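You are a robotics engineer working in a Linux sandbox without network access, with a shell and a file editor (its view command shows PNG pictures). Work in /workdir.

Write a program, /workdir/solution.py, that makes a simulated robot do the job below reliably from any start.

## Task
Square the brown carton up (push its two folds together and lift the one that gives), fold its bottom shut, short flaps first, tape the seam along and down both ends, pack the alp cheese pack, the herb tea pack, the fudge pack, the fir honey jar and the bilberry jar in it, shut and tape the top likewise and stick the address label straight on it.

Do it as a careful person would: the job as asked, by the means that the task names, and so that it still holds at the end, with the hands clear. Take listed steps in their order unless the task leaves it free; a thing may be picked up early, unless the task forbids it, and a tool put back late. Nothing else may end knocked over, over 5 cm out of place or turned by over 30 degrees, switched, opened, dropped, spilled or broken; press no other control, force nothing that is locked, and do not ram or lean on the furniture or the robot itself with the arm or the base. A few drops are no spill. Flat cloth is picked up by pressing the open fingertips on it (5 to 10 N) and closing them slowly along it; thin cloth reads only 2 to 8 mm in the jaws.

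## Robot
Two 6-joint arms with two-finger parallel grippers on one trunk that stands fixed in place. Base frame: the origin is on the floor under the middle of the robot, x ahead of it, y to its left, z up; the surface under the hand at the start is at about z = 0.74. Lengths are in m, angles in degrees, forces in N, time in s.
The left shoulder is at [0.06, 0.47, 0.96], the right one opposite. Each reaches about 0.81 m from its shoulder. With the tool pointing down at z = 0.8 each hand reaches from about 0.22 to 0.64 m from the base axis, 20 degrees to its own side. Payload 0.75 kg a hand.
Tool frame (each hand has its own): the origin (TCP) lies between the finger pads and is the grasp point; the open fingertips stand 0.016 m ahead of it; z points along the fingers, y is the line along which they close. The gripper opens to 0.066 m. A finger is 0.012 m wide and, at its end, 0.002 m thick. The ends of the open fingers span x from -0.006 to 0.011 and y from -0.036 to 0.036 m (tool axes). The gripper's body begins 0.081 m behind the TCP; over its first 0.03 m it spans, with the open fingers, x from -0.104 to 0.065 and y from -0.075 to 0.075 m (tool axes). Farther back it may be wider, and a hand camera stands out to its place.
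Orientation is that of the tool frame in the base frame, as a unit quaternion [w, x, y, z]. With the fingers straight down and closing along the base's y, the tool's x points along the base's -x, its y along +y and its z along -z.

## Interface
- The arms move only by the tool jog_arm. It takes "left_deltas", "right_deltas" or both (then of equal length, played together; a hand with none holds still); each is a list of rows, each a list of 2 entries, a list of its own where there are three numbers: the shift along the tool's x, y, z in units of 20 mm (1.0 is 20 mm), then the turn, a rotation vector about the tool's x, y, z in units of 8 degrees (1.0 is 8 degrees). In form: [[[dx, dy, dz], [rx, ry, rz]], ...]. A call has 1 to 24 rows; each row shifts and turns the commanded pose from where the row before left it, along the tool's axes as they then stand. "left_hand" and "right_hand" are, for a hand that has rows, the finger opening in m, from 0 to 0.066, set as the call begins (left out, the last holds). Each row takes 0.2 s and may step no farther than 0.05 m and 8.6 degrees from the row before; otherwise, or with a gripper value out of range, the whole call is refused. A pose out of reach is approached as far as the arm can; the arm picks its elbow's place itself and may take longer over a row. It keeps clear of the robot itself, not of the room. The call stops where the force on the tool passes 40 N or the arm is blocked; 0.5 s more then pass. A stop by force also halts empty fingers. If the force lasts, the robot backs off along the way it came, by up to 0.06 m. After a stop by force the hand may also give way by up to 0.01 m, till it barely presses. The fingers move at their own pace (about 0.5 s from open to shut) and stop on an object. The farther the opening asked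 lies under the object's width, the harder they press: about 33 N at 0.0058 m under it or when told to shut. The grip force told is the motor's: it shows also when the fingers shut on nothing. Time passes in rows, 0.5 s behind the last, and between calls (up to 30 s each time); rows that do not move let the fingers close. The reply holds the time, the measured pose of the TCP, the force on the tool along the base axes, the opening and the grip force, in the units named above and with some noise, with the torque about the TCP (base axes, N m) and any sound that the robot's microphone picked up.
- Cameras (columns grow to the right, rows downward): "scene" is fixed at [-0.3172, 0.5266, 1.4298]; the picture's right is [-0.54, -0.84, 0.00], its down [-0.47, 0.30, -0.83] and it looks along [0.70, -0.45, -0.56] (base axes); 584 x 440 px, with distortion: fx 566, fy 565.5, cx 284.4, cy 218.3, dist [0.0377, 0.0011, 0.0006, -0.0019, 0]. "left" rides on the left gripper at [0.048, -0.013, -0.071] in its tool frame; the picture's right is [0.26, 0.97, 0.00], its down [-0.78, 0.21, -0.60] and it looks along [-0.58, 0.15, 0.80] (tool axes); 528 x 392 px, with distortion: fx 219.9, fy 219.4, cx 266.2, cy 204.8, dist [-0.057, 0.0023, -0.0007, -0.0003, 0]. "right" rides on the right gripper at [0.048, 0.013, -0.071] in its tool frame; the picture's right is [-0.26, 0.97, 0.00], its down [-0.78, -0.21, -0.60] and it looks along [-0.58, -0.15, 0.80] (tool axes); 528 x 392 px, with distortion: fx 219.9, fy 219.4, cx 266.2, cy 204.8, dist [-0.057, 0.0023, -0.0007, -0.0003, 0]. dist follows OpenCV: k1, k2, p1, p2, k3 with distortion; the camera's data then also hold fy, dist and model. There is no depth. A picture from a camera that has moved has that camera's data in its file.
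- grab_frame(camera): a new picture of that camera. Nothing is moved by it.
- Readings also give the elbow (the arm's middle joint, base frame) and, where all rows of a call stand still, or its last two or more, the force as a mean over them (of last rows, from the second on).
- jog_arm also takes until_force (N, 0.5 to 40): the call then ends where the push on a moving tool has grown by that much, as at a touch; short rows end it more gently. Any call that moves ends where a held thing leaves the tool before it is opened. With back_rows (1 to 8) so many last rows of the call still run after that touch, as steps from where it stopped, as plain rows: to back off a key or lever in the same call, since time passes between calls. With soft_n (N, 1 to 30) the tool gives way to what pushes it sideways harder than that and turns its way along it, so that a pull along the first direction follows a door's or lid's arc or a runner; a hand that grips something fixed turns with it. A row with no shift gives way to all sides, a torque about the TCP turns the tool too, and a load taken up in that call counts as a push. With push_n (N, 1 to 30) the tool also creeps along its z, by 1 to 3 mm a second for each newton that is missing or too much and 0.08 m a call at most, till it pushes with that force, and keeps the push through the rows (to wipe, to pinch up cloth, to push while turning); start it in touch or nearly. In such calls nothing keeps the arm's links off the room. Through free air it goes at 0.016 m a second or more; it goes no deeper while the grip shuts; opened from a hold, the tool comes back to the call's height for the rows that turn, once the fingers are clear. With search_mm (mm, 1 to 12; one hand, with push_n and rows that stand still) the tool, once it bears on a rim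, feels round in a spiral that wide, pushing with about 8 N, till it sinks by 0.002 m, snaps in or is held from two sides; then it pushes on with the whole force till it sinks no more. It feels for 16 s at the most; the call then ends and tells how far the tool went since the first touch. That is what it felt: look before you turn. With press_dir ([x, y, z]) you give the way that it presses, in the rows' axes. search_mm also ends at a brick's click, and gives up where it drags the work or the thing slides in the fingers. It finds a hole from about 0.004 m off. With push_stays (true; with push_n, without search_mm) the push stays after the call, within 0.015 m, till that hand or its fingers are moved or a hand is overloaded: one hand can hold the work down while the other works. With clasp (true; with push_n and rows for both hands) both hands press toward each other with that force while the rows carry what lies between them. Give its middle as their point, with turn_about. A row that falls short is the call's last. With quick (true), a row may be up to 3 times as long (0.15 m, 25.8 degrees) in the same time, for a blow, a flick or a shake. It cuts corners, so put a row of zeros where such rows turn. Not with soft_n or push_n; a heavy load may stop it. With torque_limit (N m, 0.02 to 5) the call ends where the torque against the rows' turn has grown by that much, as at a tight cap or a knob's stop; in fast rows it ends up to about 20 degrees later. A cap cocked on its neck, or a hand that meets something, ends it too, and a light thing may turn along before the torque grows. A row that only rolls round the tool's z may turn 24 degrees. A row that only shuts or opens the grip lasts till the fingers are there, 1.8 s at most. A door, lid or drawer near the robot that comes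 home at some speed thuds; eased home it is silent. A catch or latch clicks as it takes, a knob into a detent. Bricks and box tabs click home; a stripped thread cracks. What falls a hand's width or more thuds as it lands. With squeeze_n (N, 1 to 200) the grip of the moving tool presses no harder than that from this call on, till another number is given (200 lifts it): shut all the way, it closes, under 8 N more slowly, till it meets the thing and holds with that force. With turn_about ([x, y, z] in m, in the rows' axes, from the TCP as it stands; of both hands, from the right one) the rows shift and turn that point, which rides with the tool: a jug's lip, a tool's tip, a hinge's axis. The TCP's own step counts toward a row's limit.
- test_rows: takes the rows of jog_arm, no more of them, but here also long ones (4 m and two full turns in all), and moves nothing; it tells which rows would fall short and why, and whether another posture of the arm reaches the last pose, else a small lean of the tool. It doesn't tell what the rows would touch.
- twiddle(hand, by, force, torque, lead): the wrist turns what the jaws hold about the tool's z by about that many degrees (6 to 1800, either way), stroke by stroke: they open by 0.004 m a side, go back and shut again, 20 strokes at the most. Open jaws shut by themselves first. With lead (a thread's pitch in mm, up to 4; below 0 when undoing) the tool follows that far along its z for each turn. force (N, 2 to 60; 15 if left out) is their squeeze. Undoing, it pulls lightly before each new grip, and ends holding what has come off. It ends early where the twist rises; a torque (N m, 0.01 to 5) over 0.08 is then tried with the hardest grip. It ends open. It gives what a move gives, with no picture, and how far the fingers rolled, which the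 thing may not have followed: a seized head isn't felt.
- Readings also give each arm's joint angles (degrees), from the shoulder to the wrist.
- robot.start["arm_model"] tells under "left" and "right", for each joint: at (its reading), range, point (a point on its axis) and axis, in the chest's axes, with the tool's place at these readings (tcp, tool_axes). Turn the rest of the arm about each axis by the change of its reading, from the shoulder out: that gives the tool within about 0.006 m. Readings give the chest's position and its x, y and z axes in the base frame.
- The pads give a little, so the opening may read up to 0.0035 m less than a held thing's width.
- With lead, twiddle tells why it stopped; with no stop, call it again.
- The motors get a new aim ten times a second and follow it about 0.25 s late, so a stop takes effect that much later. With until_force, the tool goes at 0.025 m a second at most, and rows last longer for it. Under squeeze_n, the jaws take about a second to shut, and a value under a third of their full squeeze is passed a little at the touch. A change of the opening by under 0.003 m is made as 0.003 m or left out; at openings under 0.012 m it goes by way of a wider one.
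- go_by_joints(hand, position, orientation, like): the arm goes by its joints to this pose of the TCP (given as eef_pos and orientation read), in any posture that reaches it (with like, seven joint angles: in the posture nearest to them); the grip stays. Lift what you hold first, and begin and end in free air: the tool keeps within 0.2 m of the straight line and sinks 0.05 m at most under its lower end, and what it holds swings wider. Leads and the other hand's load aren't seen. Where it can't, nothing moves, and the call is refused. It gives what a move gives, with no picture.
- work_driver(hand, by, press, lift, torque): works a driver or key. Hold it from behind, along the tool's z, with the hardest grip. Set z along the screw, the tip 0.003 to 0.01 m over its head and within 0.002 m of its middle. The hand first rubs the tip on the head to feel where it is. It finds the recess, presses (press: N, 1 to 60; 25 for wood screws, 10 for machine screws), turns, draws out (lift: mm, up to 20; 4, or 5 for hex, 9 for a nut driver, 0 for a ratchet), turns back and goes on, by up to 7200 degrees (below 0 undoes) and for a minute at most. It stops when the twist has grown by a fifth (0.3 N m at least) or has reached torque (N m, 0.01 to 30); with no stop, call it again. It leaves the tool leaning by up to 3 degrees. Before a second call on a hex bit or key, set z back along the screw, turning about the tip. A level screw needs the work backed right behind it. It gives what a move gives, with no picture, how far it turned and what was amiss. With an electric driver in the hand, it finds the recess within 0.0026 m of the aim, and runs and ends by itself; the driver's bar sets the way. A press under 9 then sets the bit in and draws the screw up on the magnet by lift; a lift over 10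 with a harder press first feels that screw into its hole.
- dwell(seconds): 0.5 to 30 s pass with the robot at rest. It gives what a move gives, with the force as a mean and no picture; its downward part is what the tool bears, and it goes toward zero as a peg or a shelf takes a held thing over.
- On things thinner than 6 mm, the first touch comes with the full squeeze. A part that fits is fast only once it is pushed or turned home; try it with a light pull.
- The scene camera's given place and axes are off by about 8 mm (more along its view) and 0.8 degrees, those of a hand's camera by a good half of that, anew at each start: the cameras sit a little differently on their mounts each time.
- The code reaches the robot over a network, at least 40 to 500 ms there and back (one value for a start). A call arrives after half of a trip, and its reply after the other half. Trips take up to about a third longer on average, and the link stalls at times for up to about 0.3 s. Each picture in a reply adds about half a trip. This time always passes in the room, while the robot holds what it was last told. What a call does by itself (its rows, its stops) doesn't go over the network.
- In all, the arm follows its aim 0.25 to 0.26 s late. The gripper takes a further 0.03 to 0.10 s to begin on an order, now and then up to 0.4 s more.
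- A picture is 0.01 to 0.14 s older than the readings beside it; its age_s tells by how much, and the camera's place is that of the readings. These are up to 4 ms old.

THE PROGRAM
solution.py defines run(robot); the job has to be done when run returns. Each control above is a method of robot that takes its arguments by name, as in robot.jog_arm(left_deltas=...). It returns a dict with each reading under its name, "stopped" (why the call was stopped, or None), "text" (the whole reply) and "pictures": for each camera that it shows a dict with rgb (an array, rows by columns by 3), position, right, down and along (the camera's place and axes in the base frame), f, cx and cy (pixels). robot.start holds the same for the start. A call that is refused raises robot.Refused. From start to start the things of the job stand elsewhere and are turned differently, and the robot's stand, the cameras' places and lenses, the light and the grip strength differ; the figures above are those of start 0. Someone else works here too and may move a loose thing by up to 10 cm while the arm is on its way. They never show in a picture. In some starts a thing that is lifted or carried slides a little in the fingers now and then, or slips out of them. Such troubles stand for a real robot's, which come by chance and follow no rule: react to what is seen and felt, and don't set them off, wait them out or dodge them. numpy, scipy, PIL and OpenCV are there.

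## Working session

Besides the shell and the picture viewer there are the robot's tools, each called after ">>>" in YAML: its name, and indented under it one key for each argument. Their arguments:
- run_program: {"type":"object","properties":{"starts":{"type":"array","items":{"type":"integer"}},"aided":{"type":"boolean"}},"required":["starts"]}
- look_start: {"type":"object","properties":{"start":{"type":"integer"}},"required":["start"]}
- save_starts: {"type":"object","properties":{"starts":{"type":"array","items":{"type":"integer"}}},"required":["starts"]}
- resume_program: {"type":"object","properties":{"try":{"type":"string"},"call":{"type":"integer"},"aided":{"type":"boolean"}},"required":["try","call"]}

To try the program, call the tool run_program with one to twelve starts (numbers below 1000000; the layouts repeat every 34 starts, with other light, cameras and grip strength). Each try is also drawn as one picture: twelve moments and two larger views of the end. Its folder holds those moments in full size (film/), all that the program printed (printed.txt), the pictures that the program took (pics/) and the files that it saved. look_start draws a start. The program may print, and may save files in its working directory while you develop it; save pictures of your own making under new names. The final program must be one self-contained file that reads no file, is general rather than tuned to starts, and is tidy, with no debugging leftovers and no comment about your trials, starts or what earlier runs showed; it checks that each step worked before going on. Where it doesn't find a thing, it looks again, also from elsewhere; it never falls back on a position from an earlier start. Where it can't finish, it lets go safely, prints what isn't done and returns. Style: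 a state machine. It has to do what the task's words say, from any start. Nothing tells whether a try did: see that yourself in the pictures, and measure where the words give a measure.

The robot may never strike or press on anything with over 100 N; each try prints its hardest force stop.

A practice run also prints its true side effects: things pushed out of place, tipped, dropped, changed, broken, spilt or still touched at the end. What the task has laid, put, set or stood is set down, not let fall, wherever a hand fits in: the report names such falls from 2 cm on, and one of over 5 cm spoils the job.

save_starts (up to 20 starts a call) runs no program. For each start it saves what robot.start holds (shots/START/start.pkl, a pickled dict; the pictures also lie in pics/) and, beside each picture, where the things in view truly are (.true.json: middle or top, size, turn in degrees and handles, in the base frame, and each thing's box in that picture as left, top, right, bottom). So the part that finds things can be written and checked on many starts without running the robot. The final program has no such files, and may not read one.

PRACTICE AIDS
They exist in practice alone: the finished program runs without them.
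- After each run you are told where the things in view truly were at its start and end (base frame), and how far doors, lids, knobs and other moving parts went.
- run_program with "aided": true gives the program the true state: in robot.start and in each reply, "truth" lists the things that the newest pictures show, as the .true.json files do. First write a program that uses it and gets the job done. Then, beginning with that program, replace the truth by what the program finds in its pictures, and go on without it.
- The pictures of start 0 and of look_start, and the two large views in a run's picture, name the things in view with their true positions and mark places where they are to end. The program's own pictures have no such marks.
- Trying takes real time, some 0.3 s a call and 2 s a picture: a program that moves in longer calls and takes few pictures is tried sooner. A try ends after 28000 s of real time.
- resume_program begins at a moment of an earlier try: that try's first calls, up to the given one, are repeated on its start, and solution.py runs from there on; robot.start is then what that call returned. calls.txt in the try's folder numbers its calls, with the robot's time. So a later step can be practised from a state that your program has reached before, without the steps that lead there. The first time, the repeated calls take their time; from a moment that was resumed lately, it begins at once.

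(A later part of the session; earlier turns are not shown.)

View /workdir/tmp/m.png

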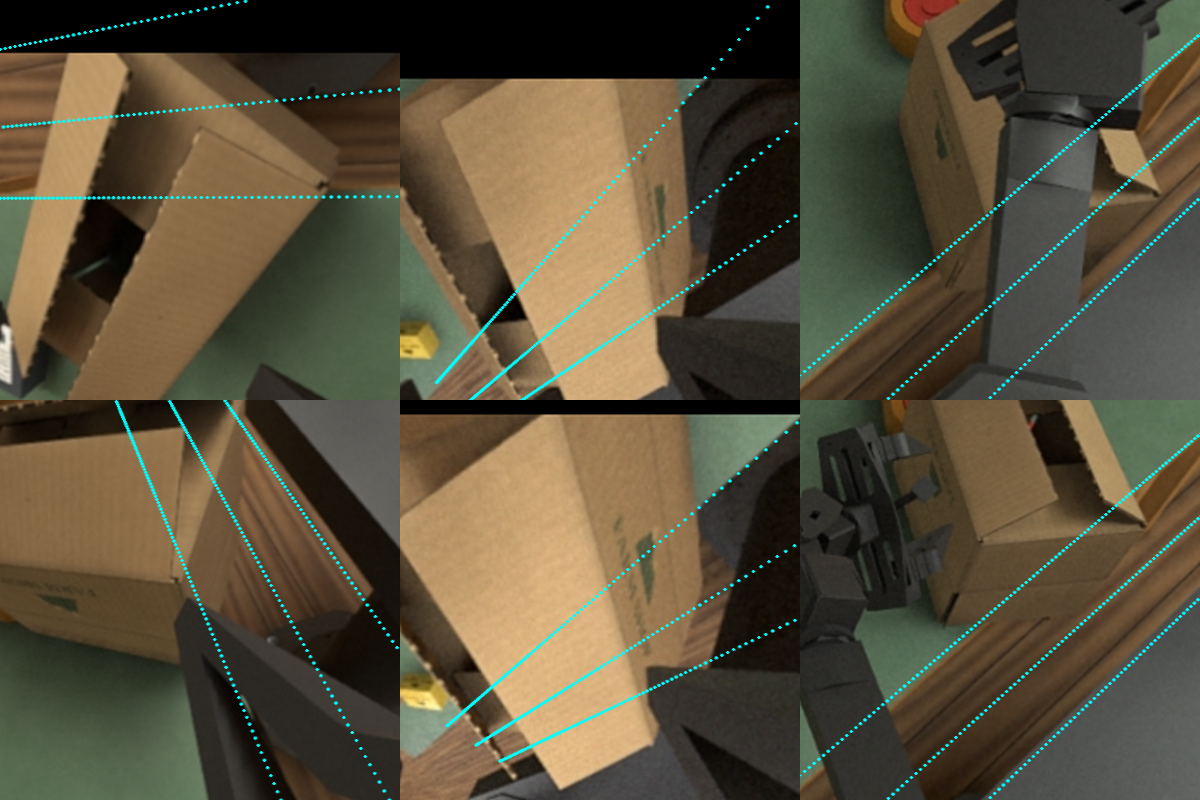

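```bash
cd /workdir; wc src/*.py; cat src/p5_setup.py
```

```text
   112    700   8446 src/dev.py
   123    438   3430 src/p0_base.py
   380   2395  19625 src/p1_arm.py
   341   2254  17873 src/p2_eye.py
   250   1550  12073 src/p3_things.py
   263   1827  15381 src/p4_cell.py
   428   2828  23893 src/p5_setup.py
   340   2306  19505 src/p6_shut.py
   300   1961  16353 src/p7_pack.py
   144    817   7194 src/p8_label.py
   101    522   4613 src/p9_job.py
   241    993  14494 src/xlib.py
  3023  18591 162880 total


# ---------------------------------------------------------------- setting the carton up

PLATE = 0.18                # how far the robot's base plate reaches over the table
STANDING, SITTING = HINGES[1] + FLAP, 0.058     # the height of the carton's middle, on open flaps and on shut ones
BOTTOM_PLACE, TOP_PLACE = vec(0.355, -0.05, 153), vec(0.365, 0.005, 155)
FOLD_TRIES = (-0.002, 14), (-0.004, 19), (0, 19), (-0.003, 24), (-0.001, 24)      # the right finger's height, and the squeeze
ROLLS = (0, 180)
FLAP_GRIPS = list(itertools.product(range(-60, 61, 12), ROLLS))
LEG = 0.054                 # how far the tape runs down either end
WALL = END + ROLLER_RADIUS  # where the roller runs along an end
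GUN_WEIGHT = 5
GUN_DROOP = 48              # the gun turns in the jaws by its own weight, till its handle meets the palm
GUN_BALLS = vec((0, 0, 0.014, 0.016), (0, 0, 0.044, 0.016), (-0.03, 0.015, 0.029, 0.033), (-0.065, 0.03, 0.029, 0.033),
                *[(*(ROLL + 0.025 * heading(a))[:2], 0.029, 0.037) for a in (0, 90, 180, 270)],
                (-0.17, 0.035, 0.015, 0.02), (-0.17, 0.06, 0.015, 0.02))


def left_fold(flat, shear):
    """Where the left fold is pushed to as the walls rise, which keeps the right one within reach."""
    return FOLD - np.interp(shear, (54, 64, 84), (0, 0.25, 1)) * np.clip(flat[1, 3] + 0.095, 0, 0.095)


def left_at_fold(flat, shear, fold, along, lean, swing, roll):
    """The shut hand's fingertips push the left fold, and the wall just above it once that is steep."""
    axes = leaning(np.interp(shear, (30, 70), (lean, 42)), 90 + swing) @ spin(Z, roll)
    up = np.interp(shear, (42, 54, 74), (0, 0.007, 0.012))
    return flat @ at_tip(vec(along, fold + 0.002 + 0.4 * up - up * cos(shear), up), axes)


def right_at_fold(flat, shear, fold, along, swing, late_swing, roll):
    """The open hand's outer finger bears on the right fold, in the notch that opens between its two walls."""
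    axes = leaning(np.interp(shear, (20, 75), (15, 38)), np.interp(shear, (30, 90), (swing, late_swing)) - 90)
    edge = vec(along, fold - 0.24 - 0.17 * cos(shear), 0.004 + 0.17 * sin(shear))
    return flat @ at_tip(edge + OPEN / 2 * axes[:, 1] * np.sign(axes[2, 1]), axes @ spin(Z, roll))


def fold_ways(flat):
    """For either hand: its way while the carton is squared as a function of its options, those, and its opening."""
    stages = [(shear, left_fold(flat, shear)) for shear in (2, 30, 54, 64, 84, 110, 137)]
    return [(lambda *option: [left_at_fold(flat, *stage, *option) for stage in [(2, FOLD + 0.008)] + stages[:-2]],
             list(itertools.product((0, -0.025, 0.025), (35, 26, 18), (0, -20, 20), ROLLS)), 0),
            (lambda *option: [right_at_fold(flat, *stage, *option) for stage in [(0, FOLD - 0.008)] + stages],
             list(itertools.product((0, -0.018, 0.018), (0, -15, 15, -28), (0, -20), ROLLS)), OPEN)]


def carrying(frames, slant, roll):
    """The left hand before the carton's flap at +y, then on it as the carton goes through some frames."""
    grip = pose((0, HALF_WIDTH, HINGES[1] + 0.072), spin(Y, slant) @ axes_from(-Z, Y) @ spin(Z, roll))
    return [frames[0] @ grip @ pose(-0.05 * Z)] + [frame @ grip for frame in frames]


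def standing_up(start, goal):
    """The frames through which the lying carton is turned onto its end."""
    yaw, turn = azimuth(-start[:3, 2]), azimuth(-goal[:3, 1]) - azimuth(-start[:3, 2])
    stages = [(0, 0, 0, 0), (15, 0.1, 0, 0.01), (28, 0.2, 0.07, 0.02), (40, 0.3, 0.15, 0.03), (53, 0.42, 0.3, 0.04),
              (65, 0.55, 0.45, 0.05), (85, 0.8, 0.8, 0.045), (90, 1, 1, 0.035), (90, 1, 1, 0)]
    return [pose((*(start[:2, 3] + moved * (goal - start)[:2, 3]), TABLE + lift + STANDING * sin(pitch) + SIDE * cos(pitch)),
                 spin(Z, yaw + turned * turn) @ spin(Y, pitch) @ LYING) for pitch, moved, turned, lift in stages]


def squared(flat, opened=2):
    """The frame in which the carton comes to lie as it is squared."""
    centre = carry(flat, (FOLD - 0.12 + left_fold(flat, 90) - left_fold(flat, opened)) * Y)
    return lying((*centre[:2], azimuth(flat[:3, 0])), 90)


def outline(low, high, frame):
    """Points round the foot of a cuboid."""
    sides = np.linspace(vec(*low[:2]), vec(*high[:2]), 15)
    points = [(x, y) for x in sides[:, 0] for y in sides[[0, -1], 1]] + [(x, y) for x in sides[[0, -1], 0] for y in sides[:, 1]]
    return carry(frame, np.c_[points, np.full(len(points), 0.005)])


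def flat_outline(place):
    return outline((-STANDING, -FOLD), (STANDING, FOLD), on_table(*place))


def room(points, blocks):
    return min(block.distance(points).min() for block in blocks)


def effort(move):
    """The trouble of moving a thing over the table."""
    return 0.5 * move.any() + 8 * np.linalg.norm(move * (1, 1, 0.003))


def intrusion(gun):
    """How far the tape gun reaches into the room in which the carton is worked on and turned."""
    return max(0.16 - room(vec((0.37, -0.01, TABLE + 0.005)), gun.blocks), 0)


def gun_grip(place, roll=180):
    return on_table(*place) @ pose((-0.196, 0.0345, 0.025), spin(Z, roll) @ DOWN)


def gun_in_hand(droop=GUN_DROOP, shift=(0, 0, 0)):
    grip = np.linalg.inv(on_table(0, 0, 0)) @ gun_grip((0, 0, 0))
    return pose(vec(0.002, 0, 0.006) + shift, spin(Y, -droop)) @ np.linalg.inv(grip)


def roller_at(along, up, tilt):
    """The gun's frame in the carton's, with its roller over the seam, up above the top, and its handle tilted ahead."""
    return pose((along, 0, TOP + up), spin(Y, tilt) @ np.column_stack([-Z, -X, Y])) @ pose(-ROLLER)


def wrist_flex(tilt):
    """How far the roller runs beside where the motors tell, as the loaded wrist gives."""
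    return np.interp(tilt, (0, 50, 58, 63), (0.001, 0.004, 0.006, 0.012))


def footprint(frame):
    return outline((-END, -SIDE), (END, SIDE), on_table(*frame[:2, 3], azimuth(frame[:3, 0])))


class SetUp(Cell):
    """The steps that turn the flat carton into a box that stands with its bottom up."""

    gun_home = None         # where the tape gun is to be put back
    gun_slipped = False     # whether it has fallen from the hand since it was last seen
    upright = False         # whether the carton has been turned over onto its taped bottom

    def squaring_cost(self, arm, place, blocks):
        way, options, gap = fold_ways(on_table(*place))[self.arms.index(arm)]
        return self.rate(arm, [way(*option) for option in options], blocks, gap=gap)[0].min()

    def squaring_place(self):
        """The nearest place for the flat carton at which it can be squared, once the tape gun is out of the way."""
        raised = vec(*itertools.product((-STANDING, STANDING), (-0.19, 0.23), (0.09,)))
        blocks, but_gun = self.blocks(carton=False), self.blocks(self.gun, carton=False)
        moves = vec(*itertools.product(np.arange(-6, 15, 2) / 100, np.arange(-4, 5) / 100, range(-32, 33, 8)))
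        best, least, wanted = self.flat, np.inf, min(room(flat_outline(self.flat), blocks) - 0.002, 0.004)
        goal = self.work_place()

        def standing_cost(place):
            frames = standing_up(squared(on_table(*place)), goal)
            return 3 * self.rate(self.left, [carrying(frames, *grip) for grip in FLAP_GRIPS], [], gap=0.04)[0].min()

        for move in sorted(moves, key=effort):
            place = self.flat + move
            corners = carry(on_table(*place), raised)
            if effort(move) > least:
                break
            if (corners[:, 0].min() > PLATE + 0.012 and place[0] > self.edge + 0.06 and abs(place[2]) < 32
                    and room(corners, self.fixed) > 0.005
                    and all(room(flat_outline(self.flat + share * move), but_gun) > wanted for share in (1, 0.5))):
                cost = (effort(move) + 30 * max(wanted - room(flat_outline(place), blocks), 0)
                        + sum(self.squaring_cost(arm, place, but_gun) for arm in self.arms) + standing_cost(place))
                if cost < least:
                    best, least = place, cost
        return best

    def gun_place(self, hindrance=lambda gun: 0):
        """The nearest place for the tape gun at which it can be taken for taping and is not much in the way."""
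        others = self.blocks(self.gun)
        moves = vec(*itertools.product(np.arange(-8, 9, 2) / 100, np.arange(-8, 9) / 100, range(-40, 41, 8)))
        best, least = self.gun.place, np.inf
        for move in sorted(moves, key=effort):
            if effort(move) > least:
                break
            gun = replace(self.gun, place=self.gun.moved(move))
            foot = placed(gun.frame, GUN)[:, 0] * (1, 1, 0) + (TABLE + 0.005) * Z
            if not self.in_reach(gun.place) or move.any() and (
                    room(np.vstack([foot, carry(gun.frame, [0.015 * X])]), others) < 0.012
                    or foot[:, 0].min() < max(PLATE + 0.01, self.edge - 0.03)):
                continue
            cost = effort(move) + 25 * intrusion(gun) + hindrance(gun)
            if cost < least:
                best, least = gun.place, cost
        return best

    def in_reach(self, gun_place):
        """Whether the wrist turns far enough to take the tape gun there as it is held for taping."""
        q, margin = self.right.joints(gun_grip(gun_place))
        return margin > 3 and q[5] < 0

    def home_near(self, place):
        """Where to put the tape gun back: as near to a place as the wrist and the carton allow."""
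        gun = replace(self.gun, place=place)
        aside = min(intrusion(gun), 0.022)
        homes = [gun.moved(vec(0, -aside, turn)) for turn in sorted(range(-24, 25, 2), key=abs)]
        return next(filter(self.in_reach, homes), place)

    def find_gun(self):
        """Looks at the tape gun. Where somebody else has moved it, its home moves along."""
        last = self.gun.block.frame[:2, 3]
        self.find_thing(self.gun, 0.26, self.right)
        moved = self.gun.block.frame[:2, 3] - last
        if np.linalg.norm(moved) > 0.035 and not self.gun_slipped:
            self.gun_home = self.home_near(self.gun_home + (*moved, 0))
        self.gun_slipped = False

    def shift_gun(self, place):
        if (place != self.gun.place).any():
            self.take_gun(0)
            self.body.move({self.right: gun_grip(place, 0)}, step=0.008, turn=2.5)
            self.gun.place = place
            self.leave_gun()
            self.find_gun()

    def take_gun(self, roll):
        gun = self.gun
        self.approach({self.right: gun_grip(gun.place, roll)}, {self.right: 0.055}, {self.right: 0.09 * Z},
                      lambda: self.confirm_thing(gun))
        self.body.grip(self.right, 0, squeeze_n=200)
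        if not self.holds_gun():
            raise Trouble("the tape gun's handle is not in the hand")

    def holds_gun(self):
        return 0.013 < self.body.opening(self.right) < 0.027

    def leave_gun(self):
        self.body.grip(self.right, 0.055)
        self.body.move({self.right: shifted(self.right.target, 0.09 * Z)})

    def drag_flat(self, place):
        """Presses the open fingertips on the flat carton and draws it to a place."""
        starts, ends = {}, {}
        for arm in self.arms:
            def way(along, across, roll):
                hand = at_tip(vec(along, -across * arm.mirror, 0.017), spin(Z, roll) @ DOWN)
                return [on_table(*at) @ hand for at in (self.flat, place + 0.12 * (place - self.flat))]

            options = itertools.product((0.02, -0.03, -0.09), (0.11, 0.15), (0, -60 * arm.mirror))
            starts[arm], ends[arm] = way(*self.choose(arm, way, options, self.blocks(carton=False),
                                                      lambda along, *_: 3 * abs(along), gap=0.04))
        self.approach(starts, {arm: 0.04 for arm in self.arms}, {arm: 0.05 * Z for arm in self.arms}, self.confirm_carton)
        gone = self.body.feel({arm: -Z for arm in self.arms}, 0.02)
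        self.body.stay(*self.arms, push={arm: -10 * Z for arm in self.arms})
        self.body.move({arm: shifted(ends[arm], gone[arm]) for arm in self.arms}, step=0.006, turn=1.5)
        self.body.move({arm: shifted(arm.where, 0.05 * Z) for arm in self.arms}, push={arm: 0 * Z for arm in self.arms})
        self.flat = place

    def make_room(self):
        """Shifts the tape gun and the flat carton where they would be in the way of squaring."""
        if self.gun_home is None:
            self.gun_home = self.home_near(self.gun.place)
        self.find_gun()
        self.find_lying()
        if self.carton:
            return
        place, others = self.squaring_place(), self.blocks(self.gun, carton=False)

        def hindrance(gun):
            if room(flat_outline(place), gun.blocks) < 0.01 and (gun.place != self.gun.place).any():
                return np.inf
            return self.squaring_cost(self.right, place, gun.blocks + others) - free

        free = self.squaring_cost(self.right, place, others)
        self.shift_gun(self.gun_place(hindrance))
        for _ in range(2):
            if not self.carton and np.any(np.abs(place - self.flat) > (0.009, 0.009, 4)):
                self.drag_flat(place)
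                self.find_lying()

    def square(self):
        """Pushes the folds together and lifts the right one till the walls stand, then sets their creases."""
        body, left, right = self.body, self.left, self.right
        opened = self.carton.shear if self.carton else 2
        if opened > 72:
            return
        flat, blocks, options = on_table(*self.flat), self.blocks(carton=False), {}
        for arm, (way, choices, gap) in zip(self.arms, fold_ways(flat)):
            liked = np.r_[options.get(left, choices[0])[0], choices[0][1:3]]
            options[arm] = self.choose(arm, way, choices, blocks,
                                       lambda *option: np.abs(option[:3] - liked) @ (12, 0.01, 0.005), gap=gap)
        inward = {arm: arm.mirror * flat[:3, 1] for arm in self.arms}
        errors = {arm: 0 * Z for arm in self.arms}
        say(options.values())

        def hands(shear, out=0.0, up=(0, 0)):
            fold = FOLD + left_fold(flat, shear) - left_fold(flat, opened)
            return {arm: shifted(way(flat, shear, fold, *options[arm]), errors[arm] - out * inward[arm] + lift * Z)
                    for arm, way, lift in zip(self.arms, (left_at_fold, right_at_fold), up)}

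        def squeeze(force, shear=0):
            return {left: (force + 2 * (shear > 54)) * inward[left] - 2 * Z,
                    right: force * (cos(0.41 * shear) * inward[right] - sin(0.41 * shear) * Z)}

        def touch(higher):
            for out, up in (0.014, 0.005), (0.01, 0.003), (0.006, 0.001):
                body.move(hands(opened, out, (0, higher + up)), step=0.004, rest=2, push=squeeze(0))
                body.settle(right)
            body.move(hands(opened, 0, (0, higher)), rows=3, push=squeeze(1, opened))
            body.stay(left, right, rows=3, rest=2, push=squeeze(7 if opened < 15 else 3, opened))
            ahead = {arm: (arm.where - arm.target)[:3, 3] @ inward[arm] for arm in self.arms}
            say('ahead', *ahead.values(), right.tip)
            if opened < 15 and sum(ahead.values()) > 0.01:
                raise Trouble("a finger missed its fold")
            for arm in self.arms:
                errors[arm] += np.clip(ahead[arm], -0.008, 0.008) * inward[arm]

        def gives(higher, hardest):
            touch(higher)
            body.move(hands(opened, 0, (0, higher + 0.01)), step=0.004, push=squeeze(9))
            body.stay(left, right, rows=2, rest=2, push=squeeze(hardest))
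            for shear, force in (15, hardest - 2), (30, 8):
                body.move(hands(shear), step=0.012, rest=2, push=squeeze(force, shear))
            lag = sum((arm.target - arm.where)[:3, 3] @ inward[arm] for arm in self.arms)
            say('lag', round(lag, 4), wall())
            if lag < -0.014:
                raise Trouble("a finger slipped off its fold")
            if lag > 0.007:
                body.move(hands(opened), step=0.012, push=squeeze(5))
                body.move(hands(opened, 0.008), rows=3, push=squeeze(0))
            return lag <= 0.007

        starts = hands(opened, 0.008, (0.003, -0.007 if opened == 2 else 0))
        self.approach(starts, {left: 0, right: OPEN}, {arm: -0.07 * starts[arm][:3, 2] for arm in self.arms},
                      self.confirm_carton, 0.012)
        if opened == 2:
            for arm, gone in body.feel({left: -Z, right: -Z}, 0.016).items():
                errors[arm] += gone + 0.003 * Z
            say('table', *errors.values())
            if max(errors[left][2], errors[right][2]) > 0.0055:
                raise Trouble("a finger came down on the carton")
        if opened >= 15:
            touch(-0.006)
        elif not any(gives(*way) for way in FOLD_TRIES[self.attempt:self.attempt + 2]):
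            raise Trouble("the folds do not give")
        for shear, force in (42, 6), (54, 4), (64, 4), (74, 3), (84, 3):
            if shear > opened:
                body.move(hands(shear), step=0.012, rest=0, push=squeeze(force, shear))
        for force in 6, 9, 12, 15:
            body.stay(left, right, rows=3, rest=2, push={left: 0 * Z, right: inward[right] - force * Z})
            say('press', force, body.force(right))
            if body.force(right)[2] > 8.5:
                break
        body.move({left: [shifted(left.target, up * Z - out * inward[left])
                          for out, up in ((0.018, -0.008), (0.022, -0.004), (0.03, 0.05))]}, step=0.01)
        self.carton = Carton(squared(flat, opened))
        self.travel({left: RESTING})
        self.bend_walls(lambda shear: hands(shear)[right], 84, 137, 24)

    def bend_walls(self, hand, start, extreme, hold):
        """Leads the top corner on past square and keeps it there for some rows, while the creases take a set."""
        self.body.move({self.right: [hand(shear) for shear in np.linspace(start, extreme, 5)[1:]]}, step=0.012,
                       rest=hold, push={self.right: max(self.right.push[2], -8) * Z})
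        back = [shifted(hand(90 + share * (extreme - 90)), up * Z)
                for share, up in ((0.68, 0.001), (0.35, 0.003), (0.05, 0.012), (-0.15, 0.04))]
        self.body.move({self.right: back}, step=0.015, push={self.right: 0 * Z})

    def true_up(self):
        """Bends the walls again, one way or the other, till they stand square by themselves."""
        right = self.right
        for hold in 40, 80, 0:
            self.find_lying()
            opened, flat = self.carton.shear if self.carton else 0, on_table(*self.flat)
            if opened < 72:
                raise Trouble("the walls have sunk back", then="make_room")
            if abs(opened - 92) < (3.5 if hold else 6):
                return
            if not hold:
                raise Trouble("the walls do not stay square")
            extreme = 137 if opened < 90 else 50

            def hand(shear, *option):
                return right_at_fold(flat, shear, FOLD + 0.008, *option) @ pose(-0.003 * Z)

            option = self.choose(right, lambda *option: [hand(shear, *option) for shear in np.linspace(opened, extreme, 4)],
                                 fold_ways(flat)[1][1], self.blocks(carton=False), lambda along, *_: 20 * abs(along), gap=OPEN)
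            self.travel({self.left: RESTING})
            self.approach({right: shifted(hand(opened, *option), 0.005 * Z)}, {right: OPEN}, {right: 0.04 * Z}, self.confirm_carton)
            self.body.move({right: hand(opened, *option)}, rows=4, push={right: -6 * Z})
            self.bend_walls(lambda shear: hand(shear, *option), opened, extreme, hold)
            self.carton.shear = 90

    def taping_costs(self, frames):
        """How hard it is for the right arm to tape a carton in each of some frames."""
        stages = [(-WALL - 0.04, -0.02, 0), (-WALL, -LEG, -3), (0, 0.012, 15), (0.152, 0.012, 58), (WALL, -0.012, 63),
                  (WALL, -LEG, 63), (WALL + 0.04, -0.01, 40), (WALL + 0.02, 0.05, 25)]
        guns = np.array(frames)[:, None] @ np.array([shifted(roller_at(*stage), -1.8 * wrist_flex(stage[2]) * Y) for stage in stages])
        grips = [gun_in_hand(GUN_DROOP + more) for more in (-2, 6)] if self.held is None else [self.held]
        hands = guns[:, :, None] @ np.linalg.inv(grips)
        margins = self.right.joints(hands.reshape(-1, 4, 4))[1].reshape(len(guns), -1).min(1)
        balls = GUN_BALLS[:, :3] @ np.swapaxes(guns[..., :3, :3], -1, -2) + guns[..., None, :3, 3]
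        clear = np.min([(block.distance(balls) - GUN_BALLS[:, 3]).min((1, 2))
                        for block in self.blocks(self.gun, carton=False) + ROBOT_BLOCKS], 0)
        return np.maximum(1 - margins / 10, 0) ** 2 + np.maximum(1 - clear / 0.015, 0) ** 2

    def work_place(self):
        """The frame in which the carton is to stand: near the middle, clear of everything and easy to tape."""
        wanted, height = (TOP_PLACE, SITTING) if self.upright else (BOTTOM_PLACE, STANDING)
        blocks = self.blocks(self.gun, carton=False) + self.gun.blocks
        if self.upright:
            blocks += replace(self.gun, place=self.gun_home).blocks
        places = vec(*itertools.product(np.arange(33, 44) / 100, np.arange(-10, 9) / 100, range(140, 165, 5)))
        frames = [on_table(*place) @ pose(height * Z) for place in places]
        crowding = [max(1 - room(footprint(frame), blocks) / 0.035, 0) for frame in frames]
        return frames[np.argmin(self.taping_costs(frames) + np.square(crowding) + 60 * np.maximum(self.edge + 0.08 - places[:, 0], 0)
                                + np.linalg.norm((places - wanted) * (6, 4, 0.015), axis=1))]

    def carry_carton(self, frames):
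        """Takes the carton by its flap at +y, leads it through some frames and sets it down in the last of them."""
        body, left = self.body, self.left
        self.travel({self.right: RESTING})
        poses = carrying(frames, *self.choose(left, lambda *grip: carrying(frames, *grip), FLAP_GRIPS, self.blocks(carton=False),
                                              lambda slant, _: abs(slant) / 100, gap=0.04, other=self.right.balls(RESTING)))
        self.approach({left: poses[1]}, {left: 0.04}, {left: (poses[0] - poses[1])[:3, 3]}, self.confirm_carton)
        body.grip(left, 0, squeeze_n=200)
        if not 0.0005 < body.opening(left) < 0.006:
            raise Trouble("the flap is not in the hand")
        try:
            body.move({left: poses[2:4]}, step=0.015, turn=4, rest=0, push={left: 1.5 * Z})
            body.move({left: poses[4:-1]}, step=0.015, turn=4, rest=3)
        finally:
            self.carton.frame = frames[np.argmin(np.linalg.norm(np.array(poses[1:])[:, :3, 3] - left.where[:3, 3], axis=1))]
        body.move({left: shifted(poses[-1], 0.003 * Z)}, step=0.006, rest=2, push={left: 0 * Z})
        body.grip(left, 0.03)
        body.move({left: shifted(left.target @ pose(-0.06 * Z), 0.02 * Z)}, step=0.015)

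    def stand_up(self):
        """Takes the lying carton by its uppermost bottom flap and stands it on its other end."""
        goal = self.work_place()
        self.carry_carton(standing_up(self.carton.frame, goal))
        self.carton = Carton(goal, self.carton.shear)
        self.inspect(0.025)

    def find_fallen(self):
        """After a mishap, finds out how the carton has come to rest, and names the state to go on with."""
        centre, seam = self.carton.frame[:2, 3], azimuth(self.carton.frame[:3, 0])
        guesses = [("true_up", Carton(lying((*centre, self.flat[2] + turn), 90))) for turn in (0, 60)]
        guesses += [("fold_short_flaps", Carton(on_table(*centre, yaw) @ pose(STANDING * Z))) for yaw in (seam, 140)]
        state, self.carton = self.likeliest(guesses)
        if state == "true_up":
            self.flat = flat_of(self.carton)
        return state
```

```bash
cd /workdir; cat src/p9_job.py; cat src/p0_base.py
```

```text
# ---------------------------------------------------------------- the state machine

# Each state is a method, which may name the state to go on with. Otherwise the next one in this table follows.
STATES = {
    "survey": "find the things on the table",
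    "gather": "bring the goods within easy reach",
    "make_room": "make room for squaring",
    "square": "square the carton up",
    "true_up": "make its walls stay square",
    "stand_up": "stand it on end",
    "fold_short_flaps": "fold the short flaps",
    "fold_long_flaps": "fold the long flaps",
    "place_for_taping": "place the carton for taping",
    "fetch_gun": "take up the tape gun",
    "tape": "tape the seam",
    "return_gun": "put the tape gun back",
    "check_tape": "check the tape",
    "turn_over": "turn the carton over",
    "align": "place it for packing",
    "splay": "open its top",
    "pick": "take up the goods",
    "put": "pack the goods",
    "peel_label": "peel the label off",
    "stick_label": "stick the label on",
    "press_label": "press the label down",
    "rest": "take the hands clear",
}
# After trouble a state is tried again, but after these the carton has to be sought first.
RECOVERIES = {"square": "make_room", "stand_up": "find_fallen", "turn_over": "find_turned"}
TRIES = 4


class Job(Label):
    def __init__(self, robot):
        super().__init__(robot)
        self.state = self.task = "survey"
        self.failures = Counter()

    def step(self):
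        """Runs one state. After trouble the hands withdraw, and the robot looks afresh and tries again."""
        order = [*STATES, "done"]
        stage = self.state, self.upright, self.packed
        self.task, self.attempt = self.state if self.state in STATES else self.task, self.failures[stage]
        try:
            self.state = getattr(self, self.state)() or order[order.index(self.state) + 1]
        except (Trouble, self.robot.Refused) as trouble:
            print(f"While trying to {STATES[self.task]}: {trouble}.")
            say('TROUBLE', [(f.name, f.lineno) for f in traceback.extract_tb(trouble.__traceback__)][1:4])
            self.failures[stage] += 1
            self.withdraw()
            if self.failures[stage] >= TRIES:
                self.state = "give_up"
            else:
                self.state = getattr(trouble, "then", None) or RECOVERIES.get(self.state, self.state)

    def withdraw(self):
        """Notes what has left the hands, lets go of all that they aren't meant to hold, and backs them off."""
        body = self.body
        with suppress(Trouble, self.robot.Refused):
            body.move({arm: arm.where for arm in self.arms}, rows=2, rest=3, push=dict.fromkeys(self.arms, 0 * Z))
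        if self.taken and not self.holds_thing():
            self.lose_thing()
        if self.held is not None and not self.holds_gun():
            self.lose_gun()
        for arm in self.arms:
            if not len(arm.load) and arm.gap <= 0.02:
                with suppress(Trouble, self.robot.Refused):
                    body.grip(arm, min(body.opening(arm) + 0.015, OPEN))
        goals = {arm: self.way_out(arm) for arm in self.arms}
        for arms in self.arms, [self.left], [self.right]:
            with suppress(Trouble, self.robot.Refused):
                body.move({arm: goals[arm] for arm in arms}, step=0.012)

    def way_out(self, arm):
        """A pose a little back and up for a hand that is close to something."""
        close = arm.clearance(arm.aim, self.blocks())[0] < 0.05
        poses = [shifted(arm.target, up * Z) @ pose(-back * Z) for back, up in ((0.04, 0.04), (0, 0.05), (0.04, 0))]
        return next((hand for hand in poses if close and arm.joints(hand)[1] > -2), arm.target)

    def rest(self):
        self.travel({arm: RESTING for arm in self.arms}, {arm: OPEN for arm in self.arms if not len(arm.load)})

    def give_up(self):
        """Puts down what the hands hold, takes them clear and tells what is left."""
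        for needed, action in ((self.taken, self.put_aside), (self.held is not None, self.return_gun),
                               (self.pinch, self.return_label), (True, self.rest)):
            if needed:
                with suppress(Trouble, self.robot.Refused):
                    action()
        end = "top" if self.upright else "bottom"
        print(f"Giving up at the carton's {end}, with {self.packed} of {len(self.goods)} goods packed. "
              f"Not done: {STATES[self.task]}, and all that follows it.")
        return "done"


def run(robot):
    job = Job(robot)
    while job.state != "done":
        job.step()
"""Sets up a carton, packs it, tapes it shut and labels it, with two arms and their cameras.

Lengths are in m, angles in degrees, forces in N. Poses are 4 x 4 matrices in the base frame.
"""
import itertools
from collections import Counter
from contextlib import suppress
from dataclasses import dataclass, field, replace

import cv2
import numpy as np
from scipy.ndimage import map_coordinates
from scipy.spatial.transform import Rotation

X, Y, Z = np.eye(3)
TABLE = 0.74


class Trouble(Exception):
    """A step did not go as it should. then names the state to go back to, unless that is the same one."""

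    def __init__(self, message, then=None):
        super().__init__(message)
        self.then = then


class NoWay(Trouble):
    """None of the ways that were thought of is within reach and clear."""


# ---------------------------------------------------------------- geometry

def vec(*values):
    return np.array(values, float)


def unit(v):
    return v / np.linalg.norm(v, axis=-1, keepdims=True)


def sin(degrees):
    return np.sin(np.radians(degrees))


def cos(degrees):
    return np.cos(np.radians(degrees))


def wrap(degrees, period=360):
    return (degrees + period / 2) % period - period / 2


def azimuth(v):
    return np.degrees(np.arctan2(v[..., 1], v[..., 0]))


def heading(degrees):
    return vec(cos(degrees), sin(degrees), 0)


def spin(axis, degrees):
    """The rotation about an axis, or one for each of several angles."""
    return Rotation.from_rotvec(np.multiply.outer(np.radians(degrees), unit(axis))).as_matrix()


def rotation(rotation_vector):
    return Rotation.from_rotvec(rotation_vector, degrees=True).as_matrix()


def turn_between(a, b):
    """The rotation vector from pose a to pose b, in the axes of a."""
    relative = np.swapaxes(a[..., :3, :3], -1, -2) @ b[..., :3, :3]
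    return Rotation.from_matrix(relative).as_rotvec(degrees=True)


def axes_from(z, y):
    """Axes with the given z, and y as near to the given one as it can be."""
    z = unit(z)
    y = unit(y - z * (y @ z))
    return np.column_stack([np.cross(y, z), y, z])


def pose(position=(0, 0, 0), axes=np.eye(3)):
    matrix = np.zeros(np.shape(axes)[:-2] + (4, 4))
    matrix[..., :3, :3], matrix[..., :3, 3], matrix[..., 3, 3] = axes, position, 1
    return matrix


def shifted(frame, shift):
    return pose(shift) @ frame


def carry(frame, points):
    """Points given in a frame, in that frame's parent."""
    return np.asarray(points, float) @ frame[:3, :3].T + frame[:3, 3]


def within(frame, points):
    """Points given in a frame's parent, in that frame."""
    return (np.asarray(points, float) - frame[:3, 3]) @ frame[:3, :3]


def between(a, b, shares):
    """The poses at these shares of the straight way from a to b."""
    shares = np.asarray(shares, float)[:, None]
    return pose(a[:3, 3] + shares * (b[:3, 3] - a[:3, 3]), a[:3, :3] @ rotation(shares * turn_between(a, b)))


@dataclass
class Block:
    """A cuboid that the arms have to keep clear of."""
    frame: np.ndarray
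    half: np.ndarray

    @classmethod
    def spanning(cls, low, high, frame=np.eye(4)):
        low, high = vec(*low), vec(*high)
        return cls(frame @ pose((low + high) / 2), (high - low) / 2)

    def distance(self, points):
        beyond = np.abs(within(self.frame, points)) - self.half
        return np.linalg.norm(np.maximum(beyond, 0), axis=-1) + np.minimum(beyond.max(-1), 0)
```

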